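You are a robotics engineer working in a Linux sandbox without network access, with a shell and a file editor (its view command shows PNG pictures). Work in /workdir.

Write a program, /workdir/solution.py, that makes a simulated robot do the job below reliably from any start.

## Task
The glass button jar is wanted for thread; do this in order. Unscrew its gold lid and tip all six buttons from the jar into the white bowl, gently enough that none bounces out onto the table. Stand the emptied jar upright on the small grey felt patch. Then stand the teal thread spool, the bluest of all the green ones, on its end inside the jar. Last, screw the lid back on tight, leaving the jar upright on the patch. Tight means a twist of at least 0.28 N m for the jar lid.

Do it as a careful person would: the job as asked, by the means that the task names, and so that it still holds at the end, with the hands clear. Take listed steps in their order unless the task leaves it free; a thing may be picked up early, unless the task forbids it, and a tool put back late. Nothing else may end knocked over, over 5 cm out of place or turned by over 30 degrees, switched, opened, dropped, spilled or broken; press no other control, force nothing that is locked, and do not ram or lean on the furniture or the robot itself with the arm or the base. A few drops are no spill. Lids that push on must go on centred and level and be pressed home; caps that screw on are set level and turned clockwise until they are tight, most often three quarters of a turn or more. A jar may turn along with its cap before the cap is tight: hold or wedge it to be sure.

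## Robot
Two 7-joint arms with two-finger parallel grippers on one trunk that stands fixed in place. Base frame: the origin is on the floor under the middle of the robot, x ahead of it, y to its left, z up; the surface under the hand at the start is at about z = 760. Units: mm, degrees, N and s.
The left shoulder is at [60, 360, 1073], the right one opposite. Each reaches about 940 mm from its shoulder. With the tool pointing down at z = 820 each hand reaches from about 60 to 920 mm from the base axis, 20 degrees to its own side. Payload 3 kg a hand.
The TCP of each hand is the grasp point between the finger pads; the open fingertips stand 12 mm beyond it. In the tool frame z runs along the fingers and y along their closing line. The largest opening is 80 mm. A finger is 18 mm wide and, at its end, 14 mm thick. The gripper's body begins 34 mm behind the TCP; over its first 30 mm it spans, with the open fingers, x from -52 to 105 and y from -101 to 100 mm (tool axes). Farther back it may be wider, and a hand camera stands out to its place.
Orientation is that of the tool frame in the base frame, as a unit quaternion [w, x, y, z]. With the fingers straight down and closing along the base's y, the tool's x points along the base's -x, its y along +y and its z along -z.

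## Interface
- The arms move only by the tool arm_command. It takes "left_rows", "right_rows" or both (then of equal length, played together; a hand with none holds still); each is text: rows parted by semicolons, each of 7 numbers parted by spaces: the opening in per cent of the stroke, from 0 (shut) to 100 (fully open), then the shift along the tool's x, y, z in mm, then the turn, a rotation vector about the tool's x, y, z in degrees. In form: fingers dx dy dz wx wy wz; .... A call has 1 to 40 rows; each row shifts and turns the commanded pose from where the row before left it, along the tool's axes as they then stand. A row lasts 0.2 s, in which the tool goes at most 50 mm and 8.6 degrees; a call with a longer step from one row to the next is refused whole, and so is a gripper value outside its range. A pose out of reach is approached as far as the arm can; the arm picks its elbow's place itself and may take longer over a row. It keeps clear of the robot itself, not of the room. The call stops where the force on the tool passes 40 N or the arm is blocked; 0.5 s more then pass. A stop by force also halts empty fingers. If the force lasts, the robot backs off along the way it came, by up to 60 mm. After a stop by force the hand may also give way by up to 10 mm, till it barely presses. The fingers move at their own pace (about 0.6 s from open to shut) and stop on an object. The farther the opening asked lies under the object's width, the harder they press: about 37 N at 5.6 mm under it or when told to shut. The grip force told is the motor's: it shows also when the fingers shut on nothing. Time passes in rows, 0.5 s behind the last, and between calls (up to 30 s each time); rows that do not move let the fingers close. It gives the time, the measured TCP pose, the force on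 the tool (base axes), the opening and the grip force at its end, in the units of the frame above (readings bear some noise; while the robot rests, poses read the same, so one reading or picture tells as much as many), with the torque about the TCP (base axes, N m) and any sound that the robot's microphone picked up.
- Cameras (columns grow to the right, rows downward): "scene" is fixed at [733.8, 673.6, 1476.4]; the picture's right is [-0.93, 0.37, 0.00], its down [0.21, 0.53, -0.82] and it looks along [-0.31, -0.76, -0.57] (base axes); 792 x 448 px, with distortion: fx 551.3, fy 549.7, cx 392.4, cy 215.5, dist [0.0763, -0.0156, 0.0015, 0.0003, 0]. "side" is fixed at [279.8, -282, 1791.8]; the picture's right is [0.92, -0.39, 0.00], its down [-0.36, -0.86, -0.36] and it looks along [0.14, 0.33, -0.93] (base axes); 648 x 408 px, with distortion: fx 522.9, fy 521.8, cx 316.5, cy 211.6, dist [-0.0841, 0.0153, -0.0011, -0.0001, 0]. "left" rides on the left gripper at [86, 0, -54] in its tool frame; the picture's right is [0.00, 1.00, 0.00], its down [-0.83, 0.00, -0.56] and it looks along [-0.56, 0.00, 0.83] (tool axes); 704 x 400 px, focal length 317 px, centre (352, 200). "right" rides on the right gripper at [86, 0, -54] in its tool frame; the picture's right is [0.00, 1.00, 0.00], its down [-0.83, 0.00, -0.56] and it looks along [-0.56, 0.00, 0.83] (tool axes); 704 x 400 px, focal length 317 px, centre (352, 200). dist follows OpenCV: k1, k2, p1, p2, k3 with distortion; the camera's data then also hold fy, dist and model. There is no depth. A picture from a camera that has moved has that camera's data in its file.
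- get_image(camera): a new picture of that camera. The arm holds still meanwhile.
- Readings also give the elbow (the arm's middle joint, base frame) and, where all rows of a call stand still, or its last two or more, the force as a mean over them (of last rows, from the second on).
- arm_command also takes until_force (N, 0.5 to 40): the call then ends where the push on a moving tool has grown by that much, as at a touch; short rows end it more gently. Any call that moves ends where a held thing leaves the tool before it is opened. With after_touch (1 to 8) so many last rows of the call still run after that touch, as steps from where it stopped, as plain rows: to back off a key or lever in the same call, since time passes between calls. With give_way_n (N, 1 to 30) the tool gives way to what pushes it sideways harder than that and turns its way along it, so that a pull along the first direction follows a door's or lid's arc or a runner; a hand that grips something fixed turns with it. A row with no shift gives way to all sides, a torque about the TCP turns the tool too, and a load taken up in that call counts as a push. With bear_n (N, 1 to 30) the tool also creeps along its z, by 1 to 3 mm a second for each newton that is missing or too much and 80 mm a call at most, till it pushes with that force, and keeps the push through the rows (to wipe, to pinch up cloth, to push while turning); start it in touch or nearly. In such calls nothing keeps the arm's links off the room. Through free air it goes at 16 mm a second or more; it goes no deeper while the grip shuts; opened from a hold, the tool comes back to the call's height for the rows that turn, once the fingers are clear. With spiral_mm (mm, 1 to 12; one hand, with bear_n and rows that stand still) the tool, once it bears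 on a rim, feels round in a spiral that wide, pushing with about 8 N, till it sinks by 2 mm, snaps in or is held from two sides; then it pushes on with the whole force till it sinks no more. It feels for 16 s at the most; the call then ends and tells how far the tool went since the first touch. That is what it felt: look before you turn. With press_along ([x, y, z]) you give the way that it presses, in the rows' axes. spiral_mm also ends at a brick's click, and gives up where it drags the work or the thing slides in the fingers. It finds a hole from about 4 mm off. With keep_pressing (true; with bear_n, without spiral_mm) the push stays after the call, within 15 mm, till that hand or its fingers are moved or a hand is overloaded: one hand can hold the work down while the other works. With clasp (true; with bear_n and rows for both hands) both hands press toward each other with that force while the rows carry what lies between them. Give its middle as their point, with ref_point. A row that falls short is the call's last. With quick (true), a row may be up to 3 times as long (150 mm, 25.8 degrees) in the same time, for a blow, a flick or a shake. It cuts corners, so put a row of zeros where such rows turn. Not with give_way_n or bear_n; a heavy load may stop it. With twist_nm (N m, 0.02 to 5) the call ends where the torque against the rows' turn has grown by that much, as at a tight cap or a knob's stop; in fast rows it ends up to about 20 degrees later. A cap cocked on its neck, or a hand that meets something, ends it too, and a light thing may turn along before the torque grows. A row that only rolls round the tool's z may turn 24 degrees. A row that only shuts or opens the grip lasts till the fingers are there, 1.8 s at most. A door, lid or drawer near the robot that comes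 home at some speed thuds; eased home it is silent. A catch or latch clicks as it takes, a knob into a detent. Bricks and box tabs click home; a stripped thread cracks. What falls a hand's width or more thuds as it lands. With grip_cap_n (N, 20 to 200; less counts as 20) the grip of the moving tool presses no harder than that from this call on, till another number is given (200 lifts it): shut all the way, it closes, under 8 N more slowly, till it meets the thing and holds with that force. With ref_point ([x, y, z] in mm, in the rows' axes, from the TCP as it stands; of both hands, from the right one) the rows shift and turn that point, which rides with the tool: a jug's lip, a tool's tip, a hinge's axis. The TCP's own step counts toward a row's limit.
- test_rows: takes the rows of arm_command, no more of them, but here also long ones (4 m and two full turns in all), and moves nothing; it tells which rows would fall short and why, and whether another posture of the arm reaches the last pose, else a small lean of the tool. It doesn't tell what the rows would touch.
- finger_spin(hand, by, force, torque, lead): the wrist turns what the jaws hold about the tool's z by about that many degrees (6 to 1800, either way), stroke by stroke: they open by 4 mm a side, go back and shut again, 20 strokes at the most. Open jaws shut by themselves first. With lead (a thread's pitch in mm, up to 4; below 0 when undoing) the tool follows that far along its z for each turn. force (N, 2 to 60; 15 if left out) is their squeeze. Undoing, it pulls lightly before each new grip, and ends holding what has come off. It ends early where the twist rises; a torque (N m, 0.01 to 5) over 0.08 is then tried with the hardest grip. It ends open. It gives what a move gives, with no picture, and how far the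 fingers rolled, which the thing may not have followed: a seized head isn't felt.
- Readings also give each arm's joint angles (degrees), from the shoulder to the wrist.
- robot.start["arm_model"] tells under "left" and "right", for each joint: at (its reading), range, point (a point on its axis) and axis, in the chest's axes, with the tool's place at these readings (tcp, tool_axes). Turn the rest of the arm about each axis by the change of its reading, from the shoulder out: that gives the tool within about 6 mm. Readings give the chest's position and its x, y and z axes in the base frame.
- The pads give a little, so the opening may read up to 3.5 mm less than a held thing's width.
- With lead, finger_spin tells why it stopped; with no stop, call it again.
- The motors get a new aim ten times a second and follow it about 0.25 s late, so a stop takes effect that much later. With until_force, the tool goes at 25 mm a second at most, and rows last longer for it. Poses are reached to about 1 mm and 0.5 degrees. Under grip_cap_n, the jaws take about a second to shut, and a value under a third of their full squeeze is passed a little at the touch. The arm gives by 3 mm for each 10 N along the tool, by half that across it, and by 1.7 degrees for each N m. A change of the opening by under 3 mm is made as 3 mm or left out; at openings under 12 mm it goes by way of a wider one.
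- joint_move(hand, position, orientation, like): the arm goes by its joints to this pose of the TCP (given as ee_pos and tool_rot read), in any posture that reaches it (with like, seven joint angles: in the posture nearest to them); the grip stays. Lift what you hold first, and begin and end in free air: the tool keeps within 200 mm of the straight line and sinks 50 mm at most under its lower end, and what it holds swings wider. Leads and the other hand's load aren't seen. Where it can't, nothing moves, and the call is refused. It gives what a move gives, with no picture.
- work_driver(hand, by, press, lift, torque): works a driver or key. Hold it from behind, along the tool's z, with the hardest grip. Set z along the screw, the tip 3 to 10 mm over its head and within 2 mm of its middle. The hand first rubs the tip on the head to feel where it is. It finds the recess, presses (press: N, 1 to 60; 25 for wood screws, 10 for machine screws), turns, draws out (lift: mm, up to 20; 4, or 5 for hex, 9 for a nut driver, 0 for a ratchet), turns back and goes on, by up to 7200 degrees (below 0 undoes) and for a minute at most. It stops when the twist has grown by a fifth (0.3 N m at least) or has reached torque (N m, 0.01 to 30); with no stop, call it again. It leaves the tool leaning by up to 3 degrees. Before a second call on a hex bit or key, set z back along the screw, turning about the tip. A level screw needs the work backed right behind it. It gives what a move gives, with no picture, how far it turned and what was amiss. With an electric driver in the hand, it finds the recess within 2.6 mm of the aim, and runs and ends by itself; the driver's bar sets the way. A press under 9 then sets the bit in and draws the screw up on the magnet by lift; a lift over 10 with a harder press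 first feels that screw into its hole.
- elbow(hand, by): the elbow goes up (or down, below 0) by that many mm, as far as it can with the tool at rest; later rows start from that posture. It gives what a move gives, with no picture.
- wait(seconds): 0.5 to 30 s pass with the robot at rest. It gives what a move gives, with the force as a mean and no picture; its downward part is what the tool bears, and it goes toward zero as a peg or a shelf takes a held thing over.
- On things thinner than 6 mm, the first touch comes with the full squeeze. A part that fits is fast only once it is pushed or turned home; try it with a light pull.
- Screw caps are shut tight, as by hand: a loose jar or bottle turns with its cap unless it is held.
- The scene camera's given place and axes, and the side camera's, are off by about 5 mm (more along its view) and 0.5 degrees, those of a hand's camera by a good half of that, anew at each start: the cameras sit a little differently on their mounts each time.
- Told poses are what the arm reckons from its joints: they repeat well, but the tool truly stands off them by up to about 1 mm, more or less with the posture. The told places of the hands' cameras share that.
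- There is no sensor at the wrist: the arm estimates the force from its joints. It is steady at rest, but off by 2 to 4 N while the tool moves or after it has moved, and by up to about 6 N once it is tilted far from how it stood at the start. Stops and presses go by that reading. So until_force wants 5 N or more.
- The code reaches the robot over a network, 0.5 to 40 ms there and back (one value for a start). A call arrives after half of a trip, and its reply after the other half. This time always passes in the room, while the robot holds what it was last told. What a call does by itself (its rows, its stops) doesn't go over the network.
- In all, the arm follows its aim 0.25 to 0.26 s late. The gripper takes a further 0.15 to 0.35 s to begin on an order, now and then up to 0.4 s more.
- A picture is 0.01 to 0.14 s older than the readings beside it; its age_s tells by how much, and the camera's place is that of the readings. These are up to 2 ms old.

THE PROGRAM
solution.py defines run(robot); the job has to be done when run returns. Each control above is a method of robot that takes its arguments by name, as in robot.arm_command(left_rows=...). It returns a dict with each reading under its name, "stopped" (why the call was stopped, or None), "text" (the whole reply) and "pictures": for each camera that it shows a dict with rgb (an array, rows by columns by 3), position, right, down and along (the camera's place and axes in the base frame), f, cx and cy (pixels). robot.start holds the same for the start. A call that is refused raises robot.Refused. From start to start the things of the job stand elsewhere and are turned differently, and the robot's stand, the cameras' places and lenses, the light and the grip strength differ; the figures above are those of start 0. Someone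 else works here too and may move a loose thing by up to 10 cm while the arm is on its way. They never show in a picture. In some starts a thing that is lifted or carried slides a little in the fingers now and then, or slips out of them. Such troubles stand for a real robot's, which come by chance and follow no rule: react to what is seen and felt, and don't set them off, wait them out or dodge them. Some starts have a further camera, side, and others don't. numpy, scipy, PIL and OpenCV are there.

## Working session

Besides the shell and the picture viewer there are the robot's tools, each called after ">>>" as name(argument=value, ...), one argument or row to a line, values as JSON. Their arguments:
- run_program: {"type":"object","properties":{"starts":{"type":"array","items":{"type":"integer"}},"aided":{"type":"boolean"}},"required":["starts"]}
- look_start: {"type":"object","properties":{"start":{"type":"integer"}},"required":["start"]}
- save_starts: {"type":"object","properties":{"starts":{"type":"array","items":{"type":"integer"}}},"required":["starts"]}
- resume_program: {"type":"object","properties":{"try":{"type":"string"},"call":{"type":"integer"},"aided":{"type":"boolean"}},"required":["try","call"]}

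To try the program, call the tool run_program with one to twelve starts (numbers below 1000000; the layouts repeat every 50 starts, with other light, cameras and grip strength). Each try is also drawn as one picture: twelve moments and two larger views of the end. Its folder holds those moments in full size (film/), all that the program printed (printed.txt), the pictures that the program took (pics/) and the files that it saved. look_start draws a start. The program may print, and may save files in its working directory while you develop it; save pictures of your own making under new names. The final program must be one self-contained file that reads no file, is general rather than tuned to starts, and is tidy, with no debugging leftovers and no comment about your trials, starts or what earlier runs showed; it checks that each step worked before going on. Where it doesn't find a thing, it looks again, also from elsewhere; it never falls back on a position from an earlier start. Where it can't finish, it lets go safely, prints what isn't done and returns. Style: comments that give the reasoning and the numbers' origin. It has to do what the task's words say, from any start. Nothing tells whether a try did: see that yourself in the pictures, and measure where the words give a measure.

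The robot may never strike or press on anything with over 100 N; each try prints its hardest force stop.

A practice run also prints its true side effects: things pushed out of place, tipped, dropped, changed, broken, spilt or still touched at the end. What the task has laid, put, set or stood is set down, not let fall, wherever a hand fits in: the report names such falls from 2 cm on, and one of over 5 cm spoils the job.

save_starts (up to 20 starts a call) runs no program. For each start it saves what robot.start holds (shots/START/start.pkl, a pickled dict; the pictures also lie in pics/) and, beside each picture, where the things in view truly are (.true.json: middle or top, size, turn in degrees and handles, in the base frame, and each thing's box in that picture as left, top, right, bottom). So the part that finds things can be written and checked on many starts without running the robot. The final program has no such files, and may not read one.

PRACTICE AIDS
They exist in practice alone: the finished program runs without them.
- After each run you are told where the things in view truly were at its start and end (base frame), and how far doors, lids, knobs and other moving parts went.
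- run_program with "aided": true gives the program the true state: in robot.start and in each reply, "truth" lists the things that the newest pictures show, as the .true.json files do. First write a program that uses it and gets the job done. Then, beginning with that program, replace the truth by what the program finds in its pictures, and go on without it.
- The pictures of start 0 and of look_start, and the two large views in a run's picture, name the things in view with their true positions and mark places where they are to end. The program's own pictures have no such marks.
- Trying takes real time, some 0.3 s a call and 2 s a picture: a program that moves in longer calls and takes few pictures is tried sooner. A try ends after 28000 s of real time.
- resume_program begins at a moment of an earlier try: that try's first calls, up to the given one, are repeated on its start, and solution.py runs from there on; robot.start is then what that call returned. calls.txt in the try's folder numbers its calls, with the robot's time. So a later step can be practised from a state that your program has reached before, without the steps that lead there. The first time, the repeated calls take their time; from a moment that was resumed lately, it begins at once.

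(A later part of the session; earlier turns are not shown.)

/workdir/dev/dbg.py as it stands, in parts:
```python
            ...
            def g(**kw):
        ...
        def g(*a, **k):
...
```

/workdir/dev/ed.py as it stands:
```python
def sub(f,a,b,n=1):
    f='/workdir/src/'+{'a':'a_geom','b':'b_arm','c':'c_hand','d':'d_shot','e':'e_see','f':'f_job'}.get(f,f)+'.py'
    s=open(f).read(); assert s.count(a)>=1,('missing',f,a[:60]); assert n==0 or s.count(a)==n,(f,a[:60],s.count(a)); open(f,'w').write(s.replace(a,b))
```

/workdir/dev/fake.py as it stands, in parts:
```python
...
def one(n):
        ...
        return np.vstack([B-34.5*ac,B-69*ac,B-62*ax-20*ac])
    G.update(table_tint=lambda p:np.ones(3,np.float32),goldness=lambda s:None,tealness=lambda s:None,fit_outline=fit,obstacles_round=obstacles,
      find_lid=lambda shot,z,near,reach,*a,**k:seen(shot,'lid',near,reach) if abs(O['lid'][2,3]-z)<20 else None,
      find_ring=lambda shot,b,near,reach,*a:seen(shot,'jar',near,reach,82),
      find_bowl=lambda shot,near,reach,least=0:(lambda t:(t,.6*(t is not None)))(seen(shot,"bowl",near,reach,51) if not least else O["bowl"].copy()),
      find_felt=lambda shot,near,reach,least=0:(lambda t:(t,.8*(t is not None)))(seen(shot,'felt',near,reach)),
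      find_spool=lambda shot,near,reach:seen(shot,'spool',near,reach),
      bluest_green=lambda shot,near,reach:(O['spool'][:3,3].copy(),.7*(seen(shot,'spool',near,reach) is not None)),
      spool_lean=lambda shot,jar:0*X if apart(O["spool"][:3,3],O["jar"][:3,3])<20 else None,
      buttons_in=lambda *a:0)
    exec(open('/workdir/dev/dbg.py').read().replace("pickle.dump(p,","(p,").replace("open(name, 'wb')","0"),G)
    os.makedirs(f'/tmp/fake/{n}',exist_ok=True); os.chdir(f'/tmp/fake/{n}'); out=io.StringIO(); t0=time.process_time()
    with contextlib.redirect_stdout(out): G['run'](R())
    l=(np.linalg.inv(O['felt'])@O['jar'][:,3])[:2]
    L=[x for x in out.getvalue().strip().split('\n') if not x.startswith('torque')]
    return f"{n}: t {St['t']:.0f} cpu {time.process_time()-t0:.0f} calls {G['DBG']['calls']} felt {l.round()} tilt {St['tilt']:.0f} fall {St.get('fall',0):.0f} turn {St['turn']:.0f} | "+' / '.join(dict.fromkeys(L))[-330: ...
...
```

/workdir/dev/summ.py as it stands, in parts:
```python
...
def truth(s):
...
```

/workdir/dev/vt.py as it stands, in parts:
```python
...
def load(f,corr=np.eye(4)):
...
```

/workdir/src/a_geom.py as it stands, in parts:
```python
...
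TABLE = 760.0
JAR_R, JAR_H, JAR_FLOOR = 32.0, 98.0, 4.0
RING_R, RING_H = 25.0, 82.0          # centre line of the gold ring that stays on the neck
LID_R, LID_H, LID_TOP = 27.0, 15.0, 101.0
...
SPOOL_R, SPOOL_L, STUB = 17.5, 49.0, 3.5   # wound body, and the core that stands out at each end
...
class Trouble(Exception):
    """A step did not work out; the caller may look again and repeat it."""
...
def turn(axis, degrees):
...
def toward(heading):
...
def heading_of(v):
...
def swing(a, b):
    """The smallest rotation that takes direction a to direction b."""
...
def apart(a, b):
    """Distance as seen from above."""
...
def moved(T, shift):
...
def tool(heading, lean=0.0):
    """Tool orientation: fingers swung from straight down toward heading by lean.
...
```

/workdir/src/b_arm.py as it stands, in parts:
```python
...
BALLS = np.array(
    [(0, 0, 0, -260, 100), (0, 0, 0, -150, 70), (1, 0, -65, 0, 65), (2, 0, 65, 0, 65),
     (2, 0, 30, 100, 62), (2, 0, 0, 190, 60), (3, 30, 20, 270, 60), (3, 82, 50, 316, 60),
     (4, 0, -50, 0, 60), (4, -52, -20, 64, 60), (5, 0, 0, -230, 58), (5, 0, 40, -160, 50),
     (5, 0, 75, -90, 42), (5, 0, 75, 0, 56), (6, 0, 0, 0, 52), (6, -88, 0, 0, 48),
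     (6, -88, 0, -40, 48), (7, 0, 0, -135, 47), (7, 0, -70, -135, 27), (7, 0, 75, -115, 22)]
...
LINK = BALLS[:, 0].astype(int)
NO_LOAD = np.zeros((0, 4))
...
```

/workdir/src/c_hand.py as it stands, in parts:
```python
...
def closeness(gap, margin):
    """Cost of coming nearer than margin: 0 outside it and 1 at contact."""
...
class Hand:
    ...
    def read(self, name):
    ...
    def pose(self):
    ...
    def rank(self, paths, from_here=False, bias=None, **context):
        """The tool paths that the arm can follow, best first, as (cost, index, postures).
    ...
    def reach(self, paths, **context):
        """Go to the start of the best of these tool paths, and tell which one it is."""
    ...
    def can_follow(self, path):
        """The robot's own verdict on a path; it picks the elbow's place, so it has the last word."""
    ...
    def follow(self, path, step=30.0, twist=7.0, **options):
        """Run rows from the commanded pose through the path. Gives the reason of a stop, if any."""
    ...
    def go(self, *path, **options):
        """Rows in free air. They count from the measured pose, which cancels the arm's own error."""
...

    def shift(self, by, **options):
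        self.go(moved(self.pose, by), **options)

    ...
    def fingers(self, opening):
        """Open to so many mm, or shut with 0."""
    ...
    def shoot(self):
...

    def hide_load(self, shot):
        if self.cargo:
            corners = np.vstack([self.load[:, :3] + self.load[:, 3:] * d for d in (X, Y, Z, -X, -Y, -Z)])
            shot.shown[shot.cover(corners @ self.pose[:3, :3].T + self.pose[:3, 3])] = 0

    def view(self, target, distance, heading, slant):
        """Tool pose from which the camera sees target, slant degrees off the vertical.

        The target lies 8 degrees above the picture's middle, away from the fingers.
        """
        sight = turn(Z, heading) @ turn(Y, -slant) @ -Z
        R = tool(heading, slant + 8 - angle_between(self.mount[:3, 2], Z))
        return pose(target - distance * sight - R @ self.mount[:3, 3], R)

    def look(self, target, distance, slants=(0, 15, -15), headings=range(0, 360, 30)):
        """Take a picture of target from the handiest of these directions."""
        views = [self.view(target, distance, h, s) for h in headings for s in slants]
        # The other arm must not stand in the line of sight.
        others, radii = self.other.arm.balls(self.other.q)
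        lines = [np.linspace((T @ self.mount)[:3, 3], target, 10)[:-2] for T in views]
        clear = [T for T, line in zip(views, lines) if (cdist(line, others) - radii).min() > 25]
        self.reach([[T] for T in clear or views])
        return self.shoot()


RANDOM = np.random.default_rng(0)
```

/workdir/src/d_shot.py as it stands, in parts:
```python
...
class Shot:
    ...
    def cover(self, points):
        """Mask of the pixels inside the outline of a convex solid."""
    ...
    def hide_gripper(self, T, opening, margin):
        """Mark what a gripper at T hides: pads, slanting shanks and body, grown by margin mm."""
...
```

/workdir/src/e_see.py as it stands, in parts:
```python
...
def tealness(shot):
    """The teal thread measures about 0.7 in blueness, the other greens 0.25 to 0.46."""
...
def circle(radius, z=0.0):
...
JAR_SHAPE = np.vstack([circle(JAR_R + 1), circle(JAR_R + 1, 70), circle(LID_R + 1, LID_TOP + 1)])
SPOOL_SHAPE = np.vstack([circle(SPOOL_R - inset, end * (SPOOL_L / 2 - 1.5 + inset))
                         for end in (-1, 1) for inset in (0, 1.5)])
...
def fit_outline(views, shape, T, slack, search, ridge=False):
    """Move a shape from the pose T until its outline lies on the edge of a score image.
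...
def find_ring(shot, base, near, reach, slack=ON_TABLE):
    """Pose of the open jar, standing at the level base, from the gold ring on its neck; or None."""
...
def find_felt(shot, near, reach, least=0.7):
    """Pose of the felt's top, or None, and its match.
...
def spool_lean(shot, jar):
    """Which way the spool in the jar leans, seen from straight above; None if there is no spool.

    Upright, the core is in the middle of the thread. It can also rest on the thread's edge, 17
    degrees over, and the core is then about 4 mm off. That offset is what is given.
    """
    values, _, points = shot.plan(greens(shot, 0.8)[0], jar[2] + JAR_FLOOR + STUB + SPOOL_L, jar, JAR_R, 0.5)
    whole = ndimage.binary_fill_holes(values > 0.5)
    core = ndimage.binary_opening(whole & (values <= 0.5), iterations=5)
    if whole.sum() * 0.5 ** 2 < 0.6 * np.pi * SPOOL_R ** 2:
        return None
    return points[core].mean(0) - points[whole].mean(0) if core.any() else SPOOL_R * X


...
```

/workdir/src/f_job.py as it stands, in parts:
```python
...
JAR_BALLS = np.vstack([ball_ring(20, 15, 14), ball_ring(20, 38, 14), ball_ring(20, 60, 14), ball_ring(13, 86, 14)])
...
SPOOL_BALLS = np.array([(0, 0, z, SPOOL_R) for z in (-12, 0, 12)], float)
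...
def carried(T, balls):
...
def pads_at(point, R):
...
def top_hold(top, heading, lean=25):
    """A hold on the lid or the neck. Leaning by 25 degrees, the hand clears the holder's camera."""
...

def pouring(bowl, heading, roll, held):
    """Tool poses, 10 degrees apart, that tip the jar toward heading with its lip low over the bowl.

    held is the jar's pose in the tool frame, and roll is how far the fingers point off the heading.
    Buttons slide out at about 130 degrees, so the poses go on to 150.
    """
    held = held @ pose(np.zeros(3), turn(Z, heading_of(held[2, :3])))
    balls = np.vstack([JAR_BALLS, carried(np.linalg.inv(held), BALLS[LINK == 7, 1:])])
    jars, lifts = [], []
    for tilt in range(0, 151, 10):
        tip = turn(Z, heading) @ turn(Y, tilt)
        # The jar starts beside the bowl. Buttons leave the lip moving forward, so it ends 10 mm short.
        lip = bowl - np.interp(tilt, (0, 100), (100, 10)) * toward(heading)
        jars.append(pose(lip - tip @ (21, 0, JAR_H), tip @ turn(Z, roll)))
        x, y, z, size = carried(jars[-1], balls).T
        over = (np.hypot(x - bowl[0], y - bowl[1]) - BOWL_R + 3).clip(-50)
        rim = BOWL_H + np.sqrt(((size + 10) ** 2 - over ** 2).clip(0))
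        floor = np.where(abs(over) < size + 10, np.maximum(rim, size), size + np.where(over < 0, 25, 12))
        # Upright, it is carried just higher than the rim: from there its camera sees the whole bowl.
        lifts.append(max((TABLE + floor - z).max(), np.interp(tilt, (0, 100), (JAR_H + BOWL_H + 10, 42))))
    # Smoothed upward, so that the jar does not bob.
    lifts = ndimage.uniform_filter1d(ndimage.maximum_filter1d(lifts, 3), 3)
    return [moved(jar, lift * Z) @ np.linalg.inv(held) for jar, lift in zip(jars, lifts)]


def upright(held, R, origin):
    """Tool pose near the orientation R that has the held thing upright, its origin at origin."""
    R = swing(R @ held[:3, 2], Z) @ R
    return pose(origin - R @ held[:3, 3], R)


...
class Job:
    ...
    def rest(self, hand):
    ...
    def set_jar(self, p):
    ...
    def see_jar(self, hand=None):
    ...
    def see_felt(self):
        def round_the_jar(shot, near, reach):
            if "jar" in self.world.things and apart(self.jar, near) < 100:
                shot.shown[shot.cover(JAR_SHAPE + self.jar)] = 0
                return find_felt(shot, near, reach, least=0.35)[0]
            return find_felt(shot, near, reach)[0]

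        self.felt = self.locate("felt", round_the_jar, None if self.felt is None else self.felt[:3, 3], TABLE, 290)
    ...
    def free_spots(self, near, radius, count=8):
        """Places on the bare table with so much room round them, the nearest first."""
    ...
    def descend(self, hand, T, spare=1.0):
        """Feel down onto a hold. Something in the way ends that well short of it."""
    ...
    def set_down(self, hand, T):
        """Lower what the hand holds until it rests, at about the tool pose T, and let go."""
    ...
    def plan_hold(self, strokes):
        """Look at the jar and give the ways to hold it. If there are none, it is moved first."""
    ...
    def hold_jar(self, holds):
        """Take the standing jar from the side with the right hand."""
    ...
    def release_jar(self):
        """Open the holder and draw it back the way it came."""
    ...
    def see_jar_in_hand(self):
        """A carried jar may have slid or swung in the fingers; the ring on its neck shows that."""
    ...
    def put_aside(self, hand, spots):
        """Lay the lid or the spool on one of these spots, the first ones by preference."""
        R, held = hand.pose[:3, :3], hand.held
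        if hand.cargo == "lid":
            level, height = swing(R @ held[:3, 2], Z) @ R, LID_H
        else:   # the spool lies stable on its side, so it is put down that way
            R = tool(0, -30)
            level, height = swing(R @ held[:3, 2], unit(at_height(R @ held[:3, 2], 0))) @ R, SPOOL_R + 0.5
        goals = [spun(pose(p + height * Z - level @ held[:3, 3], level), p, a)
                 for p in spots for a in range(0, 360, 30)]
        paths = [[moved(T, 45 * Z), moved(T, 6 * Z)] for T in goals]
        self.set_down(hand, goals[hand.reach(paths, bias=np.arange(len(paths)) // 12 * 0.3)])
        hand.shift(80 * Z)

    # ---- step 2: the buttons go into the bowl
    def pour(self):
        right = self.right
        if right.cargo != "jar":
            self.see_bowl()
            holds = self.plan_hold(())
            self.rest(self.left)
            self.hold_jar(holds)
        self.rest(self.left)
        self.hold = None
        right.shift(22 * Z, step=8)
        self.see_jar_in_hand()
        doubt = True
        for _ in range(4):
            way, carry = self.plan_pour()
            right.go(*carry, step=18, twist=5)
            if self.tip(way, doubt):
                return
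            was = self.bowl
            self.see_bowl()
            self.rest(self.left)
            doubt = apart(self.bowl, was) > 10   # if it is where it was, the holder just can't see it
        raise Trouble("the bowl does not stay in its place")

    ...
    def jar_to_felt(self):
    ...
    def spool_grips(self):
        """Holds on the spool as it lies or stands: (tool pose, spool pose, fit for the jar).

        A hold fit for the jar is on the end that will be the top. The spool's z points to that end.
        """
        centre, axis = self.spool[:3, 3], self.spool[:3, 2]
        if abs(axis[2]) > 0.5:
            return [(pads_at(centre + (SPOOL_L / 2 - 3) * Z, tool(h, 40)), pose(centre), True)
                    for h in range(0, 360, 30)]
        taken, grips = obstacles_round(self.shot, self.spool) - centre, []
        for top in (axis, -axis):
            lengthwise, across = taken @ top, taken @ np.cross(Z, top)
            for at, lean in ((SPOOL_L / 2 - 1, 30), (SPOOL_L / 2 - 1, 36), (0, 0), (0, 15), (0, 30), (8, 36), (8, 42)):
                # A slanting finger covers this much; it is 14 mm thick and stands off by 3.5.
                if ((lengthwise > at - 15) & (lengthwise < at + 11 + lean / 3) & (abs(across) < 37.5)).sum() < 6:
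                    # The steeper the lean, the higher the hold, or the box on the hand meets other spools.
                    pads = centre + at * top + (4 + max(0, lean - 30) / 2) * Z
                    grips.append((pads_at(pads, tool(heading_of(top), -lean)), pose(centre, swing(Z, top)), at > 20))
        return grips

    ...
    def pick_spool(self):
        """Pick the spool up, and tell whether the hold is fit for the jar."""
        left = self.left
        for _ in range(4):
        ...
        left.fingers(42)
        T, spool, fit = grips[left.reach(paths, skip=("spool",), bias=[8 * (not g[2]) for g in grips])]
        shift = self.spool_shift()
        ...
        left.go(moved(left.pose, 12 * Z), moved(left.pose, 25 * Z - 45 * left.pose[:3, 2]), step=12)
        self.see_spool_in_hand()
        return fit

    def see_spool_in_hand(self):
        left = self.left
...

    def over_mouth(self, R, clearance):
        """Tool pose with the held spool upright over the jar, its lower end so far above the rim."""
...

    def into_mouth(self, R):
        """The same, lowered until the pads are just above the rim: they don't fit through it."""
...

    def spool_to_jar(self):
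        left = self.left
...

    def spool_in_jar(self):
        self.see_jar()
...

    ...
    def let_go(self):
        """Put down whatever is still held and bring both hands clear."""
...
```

```bash
cd /workdir; cat > /tmp/e.py <<'E'
exec(open('dev/ed.py').read())
sub('a','RING_R, RING_H = 25.0, 82.0 ','RING_R, RING_H = 25.4, 82.0 ')
sub('e','''SPOOL_SHAPE = np.vstack([circle(SPOOL_R - inset, end * (SPOOL_L / 2 - 1.5 + inset))''','''SPOOL_SHAPE = np.vstack([circle(SPOOL_R - 0.4 - inset, end * (SPOOL_L / 2 - 1.5 + inset))''')
s=open('src/f_job.py').read()
a=s.index('    def see_spool_in_hand(self):'); b=s.index('    def over_mouth')
s=s[:a]+'''    def see_spool_in_hand(self, *shots):
        left = self.left
        T, share = fit_outline([(shot, tealness(shot)) for shot in shots], SPOOL_SHAPE,
                               left.pose @ left.held, (4, 4, 4, 6, 6, 6), 8)
        if share < 0.4 or not left.holds(2 * SPOOL_R):
            raise Trouble("the spool slipped")
        left.held = np.linalg.inv(left.pose) @ T
        left.load = carried(left.held, SPOOL_BALLS)

'''+s[b:]
a=s.index('    def spool_to_jar(self):'); b=s.index('    def spool_in_jar')
s=s[:a]+'''    def line_up(self, R):
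        """Bring the held spool upright over the middle of the mouth, where it has 2.5 mm of play.

        A camera judges well only across its view. So the right one looks on from the side, and
        the ring, which both see, ties the two pictures together.
        """
        left, right = self.left, self.right
        ahead = heading_of(R[:, 2])
        sides = [(ahead + side * angle, slant) for side in (1, -1) for angle in (90, 110, 130) for slant in (60, 70)]
        try:
            right.reach([[right.view(self.jar + (JAR_H + 10) * Z, 240, h + flip, -slant if flip else slant)]
                         for h, slant in sides for flip in (0, 180)])
        except Trouble:
            pass   # one view has to do; the way down is felt for in any case
        for _ in range(5):
            shots = [left.shoot(), right.shoot()]
            shots[1].hide_gripper(left.pose, left.read("opening"), 3)
            rings = [find_ring(shot, self.jar[2], self.jar, 30, (5, 5, 2, 0.01, 0.01, 0.01)) for shot in shots]
            if rings[0] is None:
                raise Trouble("the jar is no longer where it was")
            self.set_jar(rings[0][:3, 3])
            if rings[1] is None:
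                shots.pop()
            else:
                shots[1].frame = moved(shots[1].frame, (rings[0] - rings[1])[:3, 3])
            self.see_spool_in_hand(*shots)
            T = self.over_mouth(R, 8)
            if np.linalg.norm(T[:3, 3] - left.pose[:3, 3]) < 0.8:
                break
            left.nudge(T)

    def insert_spool(self):
        left = self.left
        for _ in range(4):
            if self.pick_spool():
                break
            self.put_aside(left, self.free_spots((self.jar + self.spool[:3, 3]) / 2, 72))
        else:
            raise Trouble("no hold on the spool's end")
        turns = [tool(h, 60) for h in range(0, 360, 20)]
        R = turns[left.reach([[self.over_mouth(R, 35), self.into_mouth(R)] for R in turns], skip=("jar",))]
        # The camera is under the hand now. 15 mm over the rim it still clears the jar, wherever
        # that may be, and sees the spool and the ring in one picture.
        left.go(self.over_mouth(R, 15), step=10)
        self.line_up(R)
        self.descend(left, self.into_mouth(R), 4)
        left.fingers(55)
        left.go(moved(left.pose, 25 * Z), moved(left.pose, 60 * Z - 50 * left.pose[:3, 2]))
        self.spool = pose(self.jar)
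        self.rest(self.right)

    def rock_jar(self):
        """Stand a leaning spool up. With the jar on its side the spool comes to lie along the glass,
        and it stays there while the jar is slowly stood up again."""
        right = self.right
        holds = self.plan_hold(())
        self.rest(self.left)
        self.hold_jar(holds)
        self.hold = None
        right.shift(22 * Z, step=8)
        self.see_jar_in_hand()
        paths = [laying_over(right.pose @ right.held, h, right.held) for h in range(0, 360, 30)]
        ranked = right.rank(paths, from_here=True, bias=[(path[-1][2, 3] - TABLE) / 30 for path in paths])
        path = next((paths[i] for _, i, _ in ranked if right.can_follow(paths[i])), None)
        if path is None:
            raise Trouble("no room to rock the jar")
        right.go(*path, step=10, twist=4)
        right.go(*path[::-1], step=6, twist=2.5)
        self.jar_to_felt()

    def spool_to_jar(self):
        self.rest(self.right)
        lean = self.spool_in_jar()
        if lean is None:
            self.insert_spool()
            lean = self.spool_in_jar()
        if lean is not None and lean > 2:
            self.rock_jar()
            lean = self.spool_in_jar()
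        if lean is None:
            raise Trouble("the spool is not in the jar")
        if lean > 2:
            raise Trouble("the spool leans in the jar")

'''+s[b:]
open('src/f_job.py','w').write(s)
sub('f','''        self.see_spool_in_hand()
        return fit''','''        self.see_spool_in_hand(left.shoot())
        return fit''')
sub('f','''def upright(held, R, origin):''','''def laying_over(jar, heading, held):
    """Tool poses that lay the jar over toward heading, by 80 degrees and low above the table."""
    balls = np.vstack([JAR_BALLS, carried(np.linalg.inv(held), BALLS[LINK == 7, 1:])])
    middle, poses = jar[:3, 3] + JAR_H / 2 * Z, []
    for tilt in range(0, 81, 10):
        T = pose(middle, turn(toward(heading + 90), tilt)) @ pose(-middle) @ jar
        _, _, z, size = carried(T, balls).T
        poses.append(moved(T, max(0, (TABLE + 18 + size - z).max()) * Z) @ np.linalg.inv(held))
    return poses


def upright(held, R, origin):''')
sub('f','''def pouring(bowl, heading, roll, held):''','''def spool_hold(centre, top, at=SPOOL_L / 2 - 1, lean=30):
    """A hold on the lying spool, so far from its centre toward the end that top points to.

    The steeper the lean, the higher the hold, or the box on the hand meets other spools.
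    """
    return pads_at(centre + at * top + (4 + max(0, lean - 30) / 2) * Z, tool(heading_of(top), -lean))


def pouring(bowl, heading, roll, held):''')
sub('f','''                    # The steeper the lean, the higher the hold, or the box on the hand meets other spools.
                    pads = centre + at * top + (4 + max(0, lean - 30) / 2) * Z
                    grips.append((pads_at(pads, tool(heading_of(top), -lean)), pose(centre, swing(Z, top)), at > 20))
''','''                    grips.append((spool_hold(centre, top, at, lean), pose(centre, swing(Z, top)), at > 20))
''')
sub('f','''        paths = [[moved(T, 45 * Z), moved(T, 6 * Z)] for T in goals]
''','''        paths = [[moved(T, 45 * Z), moved(T, 6 * Z)] for T in goals]
        if hand.cargo == "spool":   # and so that its end can be taken next
            paths = [path + [spool_hold(*(T @ held)[:3, [3, 2]].T)] for path, T in zip(paths, goals)]
''')
sub('f','''        for _ in range(4):
            try:
                step()
                break
            except (Trouble, robot.Refused) as trouble:
                print(f"While {name}: {trouble}")
                job.let_go()
''','''        for _ in range(8):
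            try:
                step()
                break
            except (Trouble, robot.Refused) as trouble:
                print(f"While {name}: {trouble}")
                job.let_go()
''')
sub('e','''    """Which way the spool in the jar leans, seen from straight above; None if there is no spool.

    Upright, the core is in the middle of the thread. It can also rest on the thread's edge, 17
    degrees over, and the core is then about 4 mm off. That offset is what is given.
    """''','''    """How far the core is off the middle of the thread, seen from straight above; None if the jar
    holds no spool. Resting on the thread's edge, 16 degrees over, the spool shows 4 mm or more."""''')
sub('e','''    return points[core].mean(0) - points[whole].mean(0) if core.any() else SPOOL_R * X''','''    return apart(points[core].mean(0), points[whole].mean(0)) if core.any() else SPOOL_R''')
sub('c','''    def shift(self, by, **options):''','''    def nudge(self, T):
        """A small correction. It counts from the commanded pose, so that the arm's error stays as it is."""
        if self.follow([self.aim @ np.linalg.inv(self.pose) @ T], step=8):
            raise Trouble(f"the {self.side} hand met something")

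    def shift(self, by, **options):''')
E
python3 /tmp/e.py; sed -i 's/spool_lean=lambda shot,jar:0\*X if/spool_lean=lambda shot,jar:(5 if n%2 and not St.setdefault("rock",[]) and not St["rock"].append(1) else 0) if/' dev/fake.py; grep -n "def follow" -B3 -A3 src/c_hand.py | head -5; python3 dev/fake.py 5 0 31 38; ./mk d runs/025_start5/state_287_spool_to_jar.st spool_to_jar
```

```text
170-        poses = [poses[i] for i in np.unique(np.linspace(0, len(poses) - 1, 41).round().astype(int))]
171-        return "fall short" not in self.robot.test_rows(**{f"{self.side}_rows": self.rows(poses)})["text"]
172-
173:    def follow(self, path, step=30.0, twist=7.0, **options):
174-        """Run rows from the commanded pose through the path. Gives the reason of a stop, if any."""
5: t 235 cpu 5 calls 166 felt [-0.  0.] tilt 150 fall 0 turn 400 | sert_spool /   File "<string>", line 1492, in put_aside /   File "<string>", line 434, in reach / x.Trouble: the left arm cannot get there /  / During handling of the above exception, another exception occurred: /   File "<string>", line 118, in run /   File "<string>", line 1917, in run /   File "<string>", line 1892, in let_go
0: t 242 cpu 5 calls 169 felt [-0. -0.] tilt 150 fall 0 turn 400 | sert_spool /   File "<string>", line 1492, in put_aside /   File "<string>", line 434, in reach / x.Trouble: the left arm cannot get there /  / During handling of the above exception, another exception occurred: /   File "<string>", line 118, in run /   File "<string>", line 1917, in run /   File "<string>", line 1892, in let_go
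31: t 262 cpu 6 calls 185 felt [-0.  0.] tilt 150 fall 0 turn 400 | sert_spool /   File "<string>", line 1492, in put_aside /   File "<string>", line 434, in reach / x.Trouble: the left arm cannot get there /  / During handling of the above exception, another exception occurred: /   File "<string>", line 118, in run /   File "<string>", line 1917, in run /   File "<string>", line 1892, in let_go
38: t 418 cpu 6 calls 302 felt [-14.  -0.] tilt 150 fall 57 turn 10 | Done.
2055 solution.py
```

```bash
cd /workdir; cat > /tmp/e.py <<'E'
exec(open('dev/ed.py').read())
sub('c','''    def nudge(self, T):
        """A small correction. It counts from the commanded pose, so that the arm's error stays as it is."""
        if self.follow([self.aim @ np.linalg.inv(self.pose) @ T], step=8):
            raise Trouble(f"the {self.side} hand met something")

''','')
sub('f','left.nudge(T)','left.go(T, step=8)')
sub('f','''        if hand.cargo == "spool":   # and so that its end can be taken next
            paths = [path + [spool_hold(*(T @ held)[:3, [3, 2]].T)] for path, T in zip(paths, goals)]
        self.set_down(hand, goals[hand.reach(paths, bias=np.arange(len(paths)) // 12 * 0.3)])
''','''        bias = np.arange(len(paths)) // 12 * 0.3
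        if hand.cargo == "spool":   # it is to lie so that its end is easy to take next
            ends = hand.rank([[spool_hold(*(T @ held)[:3, [3, 2]].T)] for T in goals], load=NO_LOAD)
            costs = {i: cost for cost, i, _ in ends}
            bias += [costs.get(i, 30) for i in range(len(goals))]
        self.set_down(hand, goals[hand.reach(paths, bias=bias)])
''')
sub('f','''            R = tool(0, -30)
''','')
sub('f',"bias=[8 * (not g[2]) for g in grips]","bias=[10 * (not g[2]) for g in grips]")
E
python3 /tmp/e.py; python3 dev/fake.py 5 0 31 38; ./mk d runs/025_start5/state_287_spool_to_jar.st spool_to_jar
```

```text
5: t 452 cpu 7 calls 327 felt [-0. -0.] tilt 150 fall 56 turn 10 | Done.
0: t 408 cpu 6 calls 288 felt [-0. -0.] tilt 150 fall 56 turn 10 | Done.
31: t 591 cpu 15 calls 424 felt [-0.  0.] tilt 150 fall 57 turn 10 | Done.
38: t 418 cpu 6 calls 302 felt [-14.  -0.] tilt 150 fall 57 turn 10 | Done.
2052 solution.py
```

>>> resume_program(
  try="runs/025_start5",
  call=323,
  aided=true,
)

```text
start 5: the program ran to its end; ended at 695 s after 194 calls; force stops 0; side effects: none; picture: runs/026_start5/film.png
truly, at the start (base frame, mm): button jar middle [519.0, -11.0, 809.0], turned 168.0 degrees; damping bowl middle [385.0, -235.0, 786.0], turned 14.0 degrees; button middle [505.0, -8.0, 766.0], turned 168.0 degrees; button middle [523.0, -24.0, 766.0], turned -152.0 degrees; button middle [528.0, -1.0, 766.0], turned -112.0 degrees; button middle [510.0, -21.0, 769.0], turned -72.0 degrees; button middle [533.0, -14.0, 769.0], turned -32.0 degrees; button middle [515.0, 2.0, 769.0], turned 8.0 degrees; felt patch middle [338.0, 270.0, 761.0], turned 176.0 degrees; thread spool middle [758.0, 89.0, 778.0],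 turned 31.0 degrees; snap press lever middle [762.0, -260.0, 1070.0], turned to -0.0 degrees (shut 0.0, open 32.0); press ram middle [822.0, -260.0, 922.0], slid to -0.0 (shut 0.0, open 39.0); jar lid middle [519.0, -11.0, 854.0], turned 168.0 degrees; sticky tape roll middle [692.0, -333.0, 805.0], turned -8.0 degrees; snap fastener middle [691.0, -193.0, 766.0], turned -90.0 degrees; snap fastener middle [698.0, -151.0, 766.0], turned -90.0 degrees
truly, at the end (base frame, mm): button jar middle [336.0, 268.0, 812.0], turned -151.0 degrees; damping bowl middle [385.0, -235.0, 786.0], turned 14.0 degrees; button middle [366.0, -239.0, 771.0], turned 130.0 degrees; button middle [380.0, -252.0, 769.0], turned -68.0 degrees; button middle [404.0, -235.0, 772.0], turned 4.0 degrees; button middle [398.0, -215.0, 778.0], turned -72.0 degrees; button middle [400.0, -249.0, 775.0], turned 41.0 degrees; felt patch middle [338.0, 270.0, 761.0], turned 176.0 degrees; thread spool middle [346.0, 270.0, 795.0], turned 160.0 degrees; jar lid middle [336.0, 268.0, 857.0], turned -72.0 degrees; stitch length dial middle [644.0, 601.0, 978.0], turned to -20.0 degrees (shut -60.0, open 60.0); bobbin winder shaft middle [695.0, 590.0, 1039.0], turned to 0.0 degrees (shut 0.0, open 360.0); bobbin winder lever middle [687.0, 642.0, 1043.0], slid to 0.0 (shut 0.0, open 20.0); stitch pattern dial middle [644.0, 601.0, 895.0], turned to -60.0 degrees (shut -60.0, open 60.0); handwheel middle [705.0, 531.0, 975.0], turned to -0.0 degrees (shut 0.0, open 360.0)
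truly, parts that move: snap press lever turns from 0 (shut) to 32 (open) degrees: -0 at the start, -0 to -0 on the way, -0 at the end; press ram slides from 0 (shut) to 39 (open) mm: -0 at the start, -0 to -0 on the way, -0 at the end; stitch length dial turns from -60 (shut) to 60 (open) degrees: -20 at the start, -20 to -20 on the way, -20 at the end; handwheel turns from 0 (shut) to 360 (open) degrees: -0 at the start, -0 to -0 on the way, -0 at the end; bobbin winder shaft turns from 0 (shut) to 360 (open) degrees: 0 at the start, 0 to 0 on the way, 0 at the end; stitch pattern dial turns from -60 (shut) to 60 (open) degrees: -60 at the start, -60 to -60 on the way, -60 at the end; lint roller drum turns from 0 (shut) to 360 (open) degrees: 0 at the start, 0 to 0 on the way, 0 at the end; power switch slides from 0 (shut) to 22 (open) mm: 0 at the start, 0 to 0 on the way, 0 at the end
While standing the spool in the jar: the felt was not found
torque 0.58 [ -0.4  -1.2 100.8] 1.8091523734920203 0.9663865546218487
Done.
```

```bash
cd /workdir; ./lg 026 0 999 "bluest\|holds\|level\|find_\|fit_outl\|shot \|see_jar_in_hand\|fingers" | cut -c1-130 | head -120; grep "find_felt" runs/026_start5/log.txt | cut -c1-170 | head -8
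```

```text
 287 0.0 spool_to_jar 
 287 0.0 spool_in_jar 
 287 0.0 see_jar 
 289 439.4 <see_jar [340.7 265.4 763.] err [-0.3 -1.6] 
 291 440.4 <spool_in_jar -> 7.05 
 291 440.4 rock_jar 
 291 440.4 plan_hold ()
 291 440.4 see_jar 
 293 441.3 <see_jar [340.7 265.8 763.] err [-0.3 -1.2] 
 293 441.3 <plan_hold -> [13] 
 294 443.4 hold_jar [13]
 304 452.2 descend right T[341.7 259. 816.] z[-17 98 -14]
 305 454.8 right.feel T[341.7 259. 816.] z[-17 98 -14] -> False T[341.5 259.5 816.3] z[-17 98 -14] 
 306 455.5 take right jar T[340.7 264.9 763.]  64
 312 471.1 jar_to_felt 
 312 471.1 see_felt 
 340 515.2 !! see_felt the felt was not found
 340 515.2 !! jar_to_felt the felt was not found
 340 515.2 !! rock_jar the felt was not found
 340 515.2 !! spool_to_jar the felt was not found
 340 515.2 let_go 
 340 515.2 carry_jar right [8]
 343 519.6 set_down right T[386.6 142.4 813.3] z[-17 98 -12]
 345 523.5 STOP arm_command stopped in row 12 (right hand): the force on the tool changed by as much as was asked; the commanded p
 345 523.5 right.feel T[386.6 142.4 798.3] z[-17 98 -12] -> True T[386.9 143.1 814.2] z[-17 98 -12] 
 346 524.4 <carry_jar -> True 
 346 524.4 release_jar 
 353 536.4 spool_to_jar 
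 353 536.4 spool_in_jar 
 353 536.4 see_jar 
 355 539.1 <see_jar [384.2 150.2 760.] err [-0.8 -1.8] 
 358 541.9 <spool_in_jar -> 0.73 
 358 541.9 close_jar 
 358 541.9 plan_hold ((40,-40),(10,-50),(-10,-50))
 358 541.9 see_jar 
 360 543.2 <see_jar [384.4 149.9 760.] err [-0.6 -2.1] 
 360 543.2 <plan_hold -> [14] 
 360 543.2 pick_lid 
 360 543.2 see_lid 
 362 545.9 <see_lid [504.4 147.9 775.] err [-0.6 -1.1] 
 368 552.9 descend left T[503.8 148.9 775.8] z[37 -21 -91] 3
 369 554.8 left.feel T[503.8 148.9 775.8] z[37 -21 -91] -> False T[503.7 148.9 775.9] z[36 -21 -91] 
 369 554.8 take left lid T[504.6 148.5 775.]  54
 371 558.1 lid_hand_over [4]
 373 562.1 hold_jar [14]
 383 571.3 descend right T[377.8 150.2 813.] z[98 17 -14]
 384 573.9 right.feel T[377.8 150.2 813.] z[98 17 -14] -> False T[378.1 150.8 813.1] z[98 16 -14] 
 385 574.6 take right jar T[383.7 151.2 760.]  64
 386 576.2 lid_hand_over [4]
 387 577.0 seat_lid 
 396 584.8 STOP arm_command stopped in row 18 (left hand): the force on the tool changed by as much as was asked; the commanded po
 396 584.8 left.feel T[385. 152.3 860.7] z[-25 -31 -92] -> True T[384.6 152.3 865.8] z[-25 -32 -91] 
 396 584.8 <seat_lid -> [383.7 150.4 864.1] 
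 397 585.7 screw_down [383.7 150.4 864.1]
 398 586.4 grip_lid [383.7 150.4 864.1]
 398 586.4 take left lid T[383.7 150.4 864.1]  54
 399 588.0 <grip_lid -> [383.2 150.8 864.1] 
 403 597.6 grip_lid [383.2 150.8 863.2]
 403 597.6 take left lid T[383.2 150.8 863.2]  54
 404 599.2 <grip_lid -> [383.7 150.4 863.2] 
 408 609.2 grip_lid [383.7 150.4 862.3]
 408 609.2 take left lid T[383.7 150.4 862.3]  54
 409 610.8 <grip_lid -> [383.1 150.9 862.3] 
 410 613.5 STOP arm_command stopped in row 5 (left hand): the torque grew by the amount asked; the commanded pose is now the measu
 439 638.0 grip_lid [383.1 150.9 861.5]
 439 638.0 take left lid T[383.1 150.9 861.5]  54
 440 639.6 <grip_lid -> [384. 150.1 861.5] 
 441 641.3 STOP arm_command stopped in row 5 (left hand): the torque grew by the amount asked; the commanded pose is now the measu
 443 642.7 <screw_down -> 0.58 
 446 645.1 release_jar 
 448 648.6 jar_to_felt 
 448 648.6 see_felt 
 453 655.0 <see_felt [338.9 268.7 763.] err [0.9 -1.3] 
 453 655.0 see_jar 
 455 657.3 <see_jar [384.6 148.8 760.] err [-0.4 -1.2] 
 455 657.3 felt_places 
 455 657.3 <felt_places -> ([338.9 268.7 763.]) 
 455 657.3 shift_jar ([338.9 268.7 763.])
 462 666.3 descend left T[387.7 149.7 862.] z[-17 0 -98]
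 463 668.4 left.feel T[387.7 149.7 862.] z[-17 0 -98] -> False T[387.6 149.7 861.8] z[-17 -1 -99] 
 464 669.1 take left jar T[387.4 149.7 760.]  54
 466 672.0 carry_jar left ([338.9 268.7 763.])
 468 675.3 set_down left T[339.8 268.5 864.8] z[-17 -4 -99]
 470 679.1 STOP arm_command stopped in row 13 (left hand): the force on the tool changed by as much as was asked; the commanded po
 470 679.1 left.feel T[339.8 268.5 849.8] z[-17 -4 -99] -> True T[339.7 267.8 864.7] z[-17 -4 -99] 
 471 680.2 <carry_jar -> True 
 472 681.4 see_felt 
 476 687.1 <see_felt [336.9 266.7 763.] err [-1.1 -3.3] 
 476 687.1 see_jar 
 478 688.9 <see_jar [336.3 266. 763.] err [0.3 -2.] 
 478 688.9 let_go 
 314  473.1         find_felt [338.9 268.7 760. ] 110 -> (None,0.40)  
 316  475.5         find_felt [338.9 268.7 760. ] 300 -> (None,0.47)  cpu 1.4
 320  481.8         find_felt [350.  50. 760.] 300 -> (None,0.42)  cpu 1.4
 323  486.9         find_felt [350. 330. 760.] 300 -> (None,0.43)  cpu 1.4
 328  495.8         find_felt [ 350. -230.  760.] 300 -> (None,0.46)  cpu 1.3
 330  499.4         find_felt [580.  50. 760.] 300 -> (None,0.41)  cpu 1.4
 332  502.4         find_felt [580. 330. 760.] 300 -> (None,0.51)  cpu 1.4
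 334  506.3         find_felt [ 580. -230.  760.] 300 -> (None,0.37)  cpu 1.4
```

```bash
cd /workdir
cat > /tmp/e.py <<'E'
exec(open('dev/ed.py').read())
s=open('src/c_hand.py').read()
a=s.index('    def hide_load'); b=s.index('    def view(')
s=s[:a]+'''    def hide_load(self, shot):
        if self.cargo:
            corners = np.vstack([self.load[:, :3] + self.load[:, 3:] * d for d in (X, Y, Z, -X, -Y, -Z)])
            shot.shown[shot.cover(corners @ self.pose[:3, :3].T + self.pose[:3, 3])] = 0

'''+s[b:]
a=s.index('        # The other arm must not stand in the line of sight.'); b=s.index('RANDOM = ')
s=s[:a]+'''        # The other arm should not stand in the line of sight.
        others, radii = self.other.arm.balls(self.other.q, self.other.load)
        gaps = [(cdist(np.linspace((T @ self.mount)[:3, 3], target, 10), others) - radii).min() for T in views]
        self.reach([[T] for T in views], bias=8 * closeness(np.array(gaps), 70))
        shot = self.shoot()
        shot.hide_gripper(self.other.pose, self.other.read("opening"), 4)
        self.other.hide_load(shot)
        return shot


'''+s[b:]
open('src/c_hand.py','w').write(s)
sub('f','''            if "jar" in self.world.things and apart(self.jar, near) < 100:
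                shot.shown[shot.cover(JAR_SHAPE + self.jar)] = 0
                return find_felt(shot, near, reach, least=0.35)[0]
            return find_felt(shot, near, reach)[0]
''','''            if "jar" in self.world.things:
                shot.shown[shot.cover(JAR_SHAPE + self.jar)] = 0
            jar = self.right.pose[:3, 3] if self.right.cargo else self.jar
            return find_felt(shot, near, reach, least=0.35 if reach < 150 and apart(jar, near) < 150 else 0.7)[0]
''')
sub('f','''        right.go(*path[::-1], step=6, twist=2.5)
        self.jar_to_felt()
''','''        right.go(*path[::-1], step=6, twist=2.5)
        self.see_jar_in_hand()
        self.set_down(right, upright(right.held, right.pose[:3, :3], self.jar))
        self.release_jar()
        self.rest(right)
''')
sub('f','''        self.rest(self.right)
        lean = self.spool_in_jar()
        if lean is None:
''','''        self.rest(self.right)
        self.jar_to_felt()
        lean = self.spool_in_jar()
        if lean is None:
''')
E
python3 /tmp/e.py; cat > dev/xv.py <<'E'
def EXTRA(job, robot):
    job.rest(job.right); job.see_jar()
    for h in range(0, 360, 45):
        try: job.left.look(job.jar + 40 * Z, 200, (62,), (h,))
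        except Trouble:
            try: job.left.look(job.jar + 40 * Z, 200, (-62,), (h + 180,))
            except Trouble: print('no', h)
    if DROP:
        left = job.left; top = job.jar + LID_TOP * Z
        holds = [top_hold(top, h, 10) for h in range(-180, 180, 30)]
        T = holds[left.reach([[moved(T, 80 * Z), T] for T in holds], skip=("jar",))]
        left.fingers(80); left.go(T, step=10); left.fingers(0); left.shift(32 * Z); left.fingers(80); left.shift(80 * Z)
E
cp dev/xv.py /tmp/x1.py; echo "DROP=1" >> /tmp/x1.py;  cp dev/xv.py /tmp/x0.py; echo "DROP=0" >> /tmp/x0.py; ls runs/026_start5/*.st; tail -2 runs/026_start5/calls.txt | cut -c1-100; ./mk d runs/026_start5/state_448_jar_to_felt.st x /tmp/x1.py
```

```text
runs/026_start5/state_287_spool_to_jar.st
runs/026_start5/state_353_spool_to_jar.st
runs/026_start5/state_358_close_jar.st
runs/026_start5/state_448_jar_to_felt.st
516 692.9 s joint_move
517 695.1 s joint_move
2071 solution.py
```

>>> resume_program(
  try="runs/026_start5",
  call=517,
  aided=true,
)

```text
start 5: the program ran to its end; ended at 729 s after 28 calls; force stops 0; side effects: none; picture: runs/027_start5/film.png
truly, at the start (base frame, mm): button jar middle [519.0, -11.0, 809.0], turned 168.0 degrees; damping bowl middle [385.0, -235.0, 786.0], turned 14.0 degrees; button middle [505.0, -8.0, 766.0], turned 168.0 degrees; button middle [523.0, -24.0, 766.0], turned -152.0 degrees; button middle [528.0, -1.0, 766.0], turned -112.0 degrees; button middle [510.0, -21.0, 769.0], turned -72.0 degrees; button middle [533.0, -14.0, 769.0], turned -32.0 degrees; button middle [515.0, 2.0, 769.0], turned 8.0 degrees; felt patch middle [338.0, 270.0, 761.0], turned 176.0 degrees; thread spool middle [758.0, 89.0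, 778.0], turned 31.0 degrees; snap press lever middle [762.0, -260.0, 1070.0], turned to -0.0 degrees (shut 0.0, open 32.0); press ram middle [822.0, -260.0, 922.0], slid to -0.0 (shut 0.0, open 39.0); jar lid middle [519.0, -11.0, 854.0], turned 168.0 degrees; sticky tape roll middle [692.0, -333.0, 805.0], turned -8.0 degrees; snap fastener middle [691.0, -193.0, 766.0], turned -90.0 degrees; snap fastener middle [698.0, -151.0, 766.0], turned -90.0 degrees
truly, at the end (base frame, mm): button jar middle [335.0, 268.0, 812.0], turned -152.0 degrees; damping bowl middle [385.0, -235.0, 786.0], turned 14.0 degrees; button middle [366.0, -239.0, 771.0], turned 130.0 degrees; button middle [380.0, -252.0, 769.0], turned -68.0 degrees; button middle [404.0, -235.0, 772.0], turned 4.0 degrees; button middle [398.0, -215.0, 778.0], turned -72.0 degrees; button middle [400.0, -249.0, 775.0], turned 41.0 degrees; felt patch middle [338.0, 270.0, 761.0], turned 176.0 degrees; thread spool middle [337.0, 266.0, 795.0], turned 147.0 degrees; jar lid middle [335.0, 268.0, 857.0], turned -87.0 degrees; moss green thread spool middle [568.0, 228.0, 775.0], turned 34.0 degrees; forest green thread spool middle [596.0, 245.0, 775.0], turned 33.0 degrees; lint roller middle [619.0, 346.0, 785.0], turned 1.0 degrees; forest green thread spool middle [601.0, 144.0, 775.0], turned 33.0 degrees; felt patch middle [571.0, 435.0, 761.0], turned -85.0 degrees; forest green thread spool middle [628.0, 158.0, 775.0], turned 33.0 degrees
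truly, parts that move: snap press lever turns from 0 (shut) to 32 (open) degrees: -0 at the start, -0 to -0 on the way, -0 at the end; press ram slides from 0 (shut) to 39 (open) mm: -0 at the start, -0 to -0 on the way, -0 at the end; stitch length dial turns from -60 (shut) to 60 (open) degrees: -20 at the start, -20 to -20 on the way, -20 at the end; bobbin winder shaft turns from 0 (shut) to 360 (open) degrees: 0 at the start, 0 to 0 on the way, 0 at the end; bobbin winder lever slides from 0 (shut) to 20 (open) mm: 0 at the start, 0 to 0 on the way, 0 at the end; stitch pattern dial turns from -60 (shut) to 60 (open) degrees: -60 at the start, -60 to -60 on the way, -60 at the end; handwheel turns from 0 (shut) to 360 (open) degrees: -0 at the start, -0 to -0 on the way, -0 at the end; lint roller drum turns from 0 (shut) to 360 (open) degrees: 0 at the start, 0 to 0 on the way, 0 at the end
no 0
no 45
no 315
```

```bash
cd /workdir; ./mk d runs/026_start5/state_448_jar_to_felt.st x /tmp/x0.py
```

```text
2071 solution.py
```

>>> resume_program(
  try="runs/025_start5",
  call=324,
  aided=true,
)

```text
start 5: the program ran to its end; ended at 465 s after 21 calls; force stops 0; side effects: none; picture: runs/028_start5/film.png
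truly, at the start (base frame, mm): button jar middle [519.0, -11.0, 809.0], turned 168.0 degrees; damping bowl middle [385.0, -235.0, 786.0], turned 14.0 degrees; button middle [505.0, -8.0, 766.0], turned 168.0 degrees; button middle [523.0, -24.0, 766.0], turned -152.0 degrees; button middle [528.0, -1.0, 766.0], turned -112.0 degrees; button middle [510.0, -21.0, 769.0], turned -72.0 degrees; button middle [533.0, -14.0, 769.0], turned -32.0 degrees; button middle [515.0, 2.0, 769.0], turned 8.0 degrees; felt patch middle [338.0, 270.0, 761.0], turned 176.0 degrees; thread spool middle [758.0, 89.0, 778.0], turned 31.0 degrees; snap press lever middle [762.0, -260.0, 1070.0], turned to -0.0 degrees (shut 0.0, open 32.0); press ram middle [822.0, -260.0, 922.0], slid to -0.0 (shut 0.0, open 39.0); jar lid middle [519.0, -11.0, 854.0], turned 168.0 degrees; sticky tape roll middle [692.0, -333.0, 805.0], turned -8.0 degrees; snap fastener middle [691.0, -193.0, 766.0], turned -90.0 degrees; snap fastener middle [698.0, -151.0, 766.0], turned -90.0 degrees
truly, at the end (base frame, mm): button jar middle [341.0, 267.0, 812.0], turned -168.0 degrees; damping bowl middle [385.0, -235.0, 786.0], turned 14.0 degrees; button middle [366.0, -239.0, 771.0], turned 130.0 degrees; button middle [380.0, -252.0, 769.0], turned -68.0 degrees; button middle [404.0, -235.0, 772.0], turned 4.0 degrees; button middle [398.0, -215.0, 778.0], turned -72.0 degrees; button middle [400.0, -249.0, 775.0], turned 41.0 degrees; felt patch middle [338.0, 270.0, 761.0], turned 176.0 degrees; thread spool middle [336.0, 268.0, 795.0], turned 139.0 degrees; lint roller middle [619.0, 346.0, 785.0], turned 1.0 degrees; moss green thread spool middle [568.0, 228.0, 775.0], turned 34.0 degrees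; jar lid middle [505.0, 149.0, 767.0], turned -90.0 degrees; felt patch middle [571.0, 435.0, 761.0], turned -85.0 degrees; forest green thread spool middle [596.0, 245.0, 775.0], turned 33.0 degrees; forest green thread spool middle [601.0, 144.0, 775.0], turned 33.0 degrees; lint roller drum middle [678.0, 347.0, 785.0], turned to 0.0 degrees (shut 0.0, open 360.0)
truly, parts that move: snap press lever turns from 0 (shut) to 32 (open) degrees: -0 at the start, -0 to -0 on the way, -0 at the end; press ram slides from 0 (shut) to 39 (open) mm: -0 at the start, -0 to -0 on the way, -0 at the end; stitch length dial turns from -60 (shut) to 60 (open) degrees: -20 at the start, -20 to -20 on the way, -20 at the end; bobbin winder shaft turns from 0 (shut) to 360 (open) degrees: 0 at the start, 0 to 0 on the way, 0 at the end; bobbin winder lever slides from 0 (shut) to 20 (open) mm: 0 at the start, 0 to 0 on the way, 0 at the end; stitch pattern dial turns from -60 (shut) to 60 (open) degrees: -60 at the start, -60 to -60 on the way, -60 at the end; handwheel turns from 0 (shut) to 360 (open) degrees: -0 at the start, -0 to -0 on the way, -0 at the end; lint roller drum turns from 0 (shut) to 360 (open) degrees: 0 at the start, 0 to 0 on the way, 0 at the end
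no 0
no 45
no 315
```

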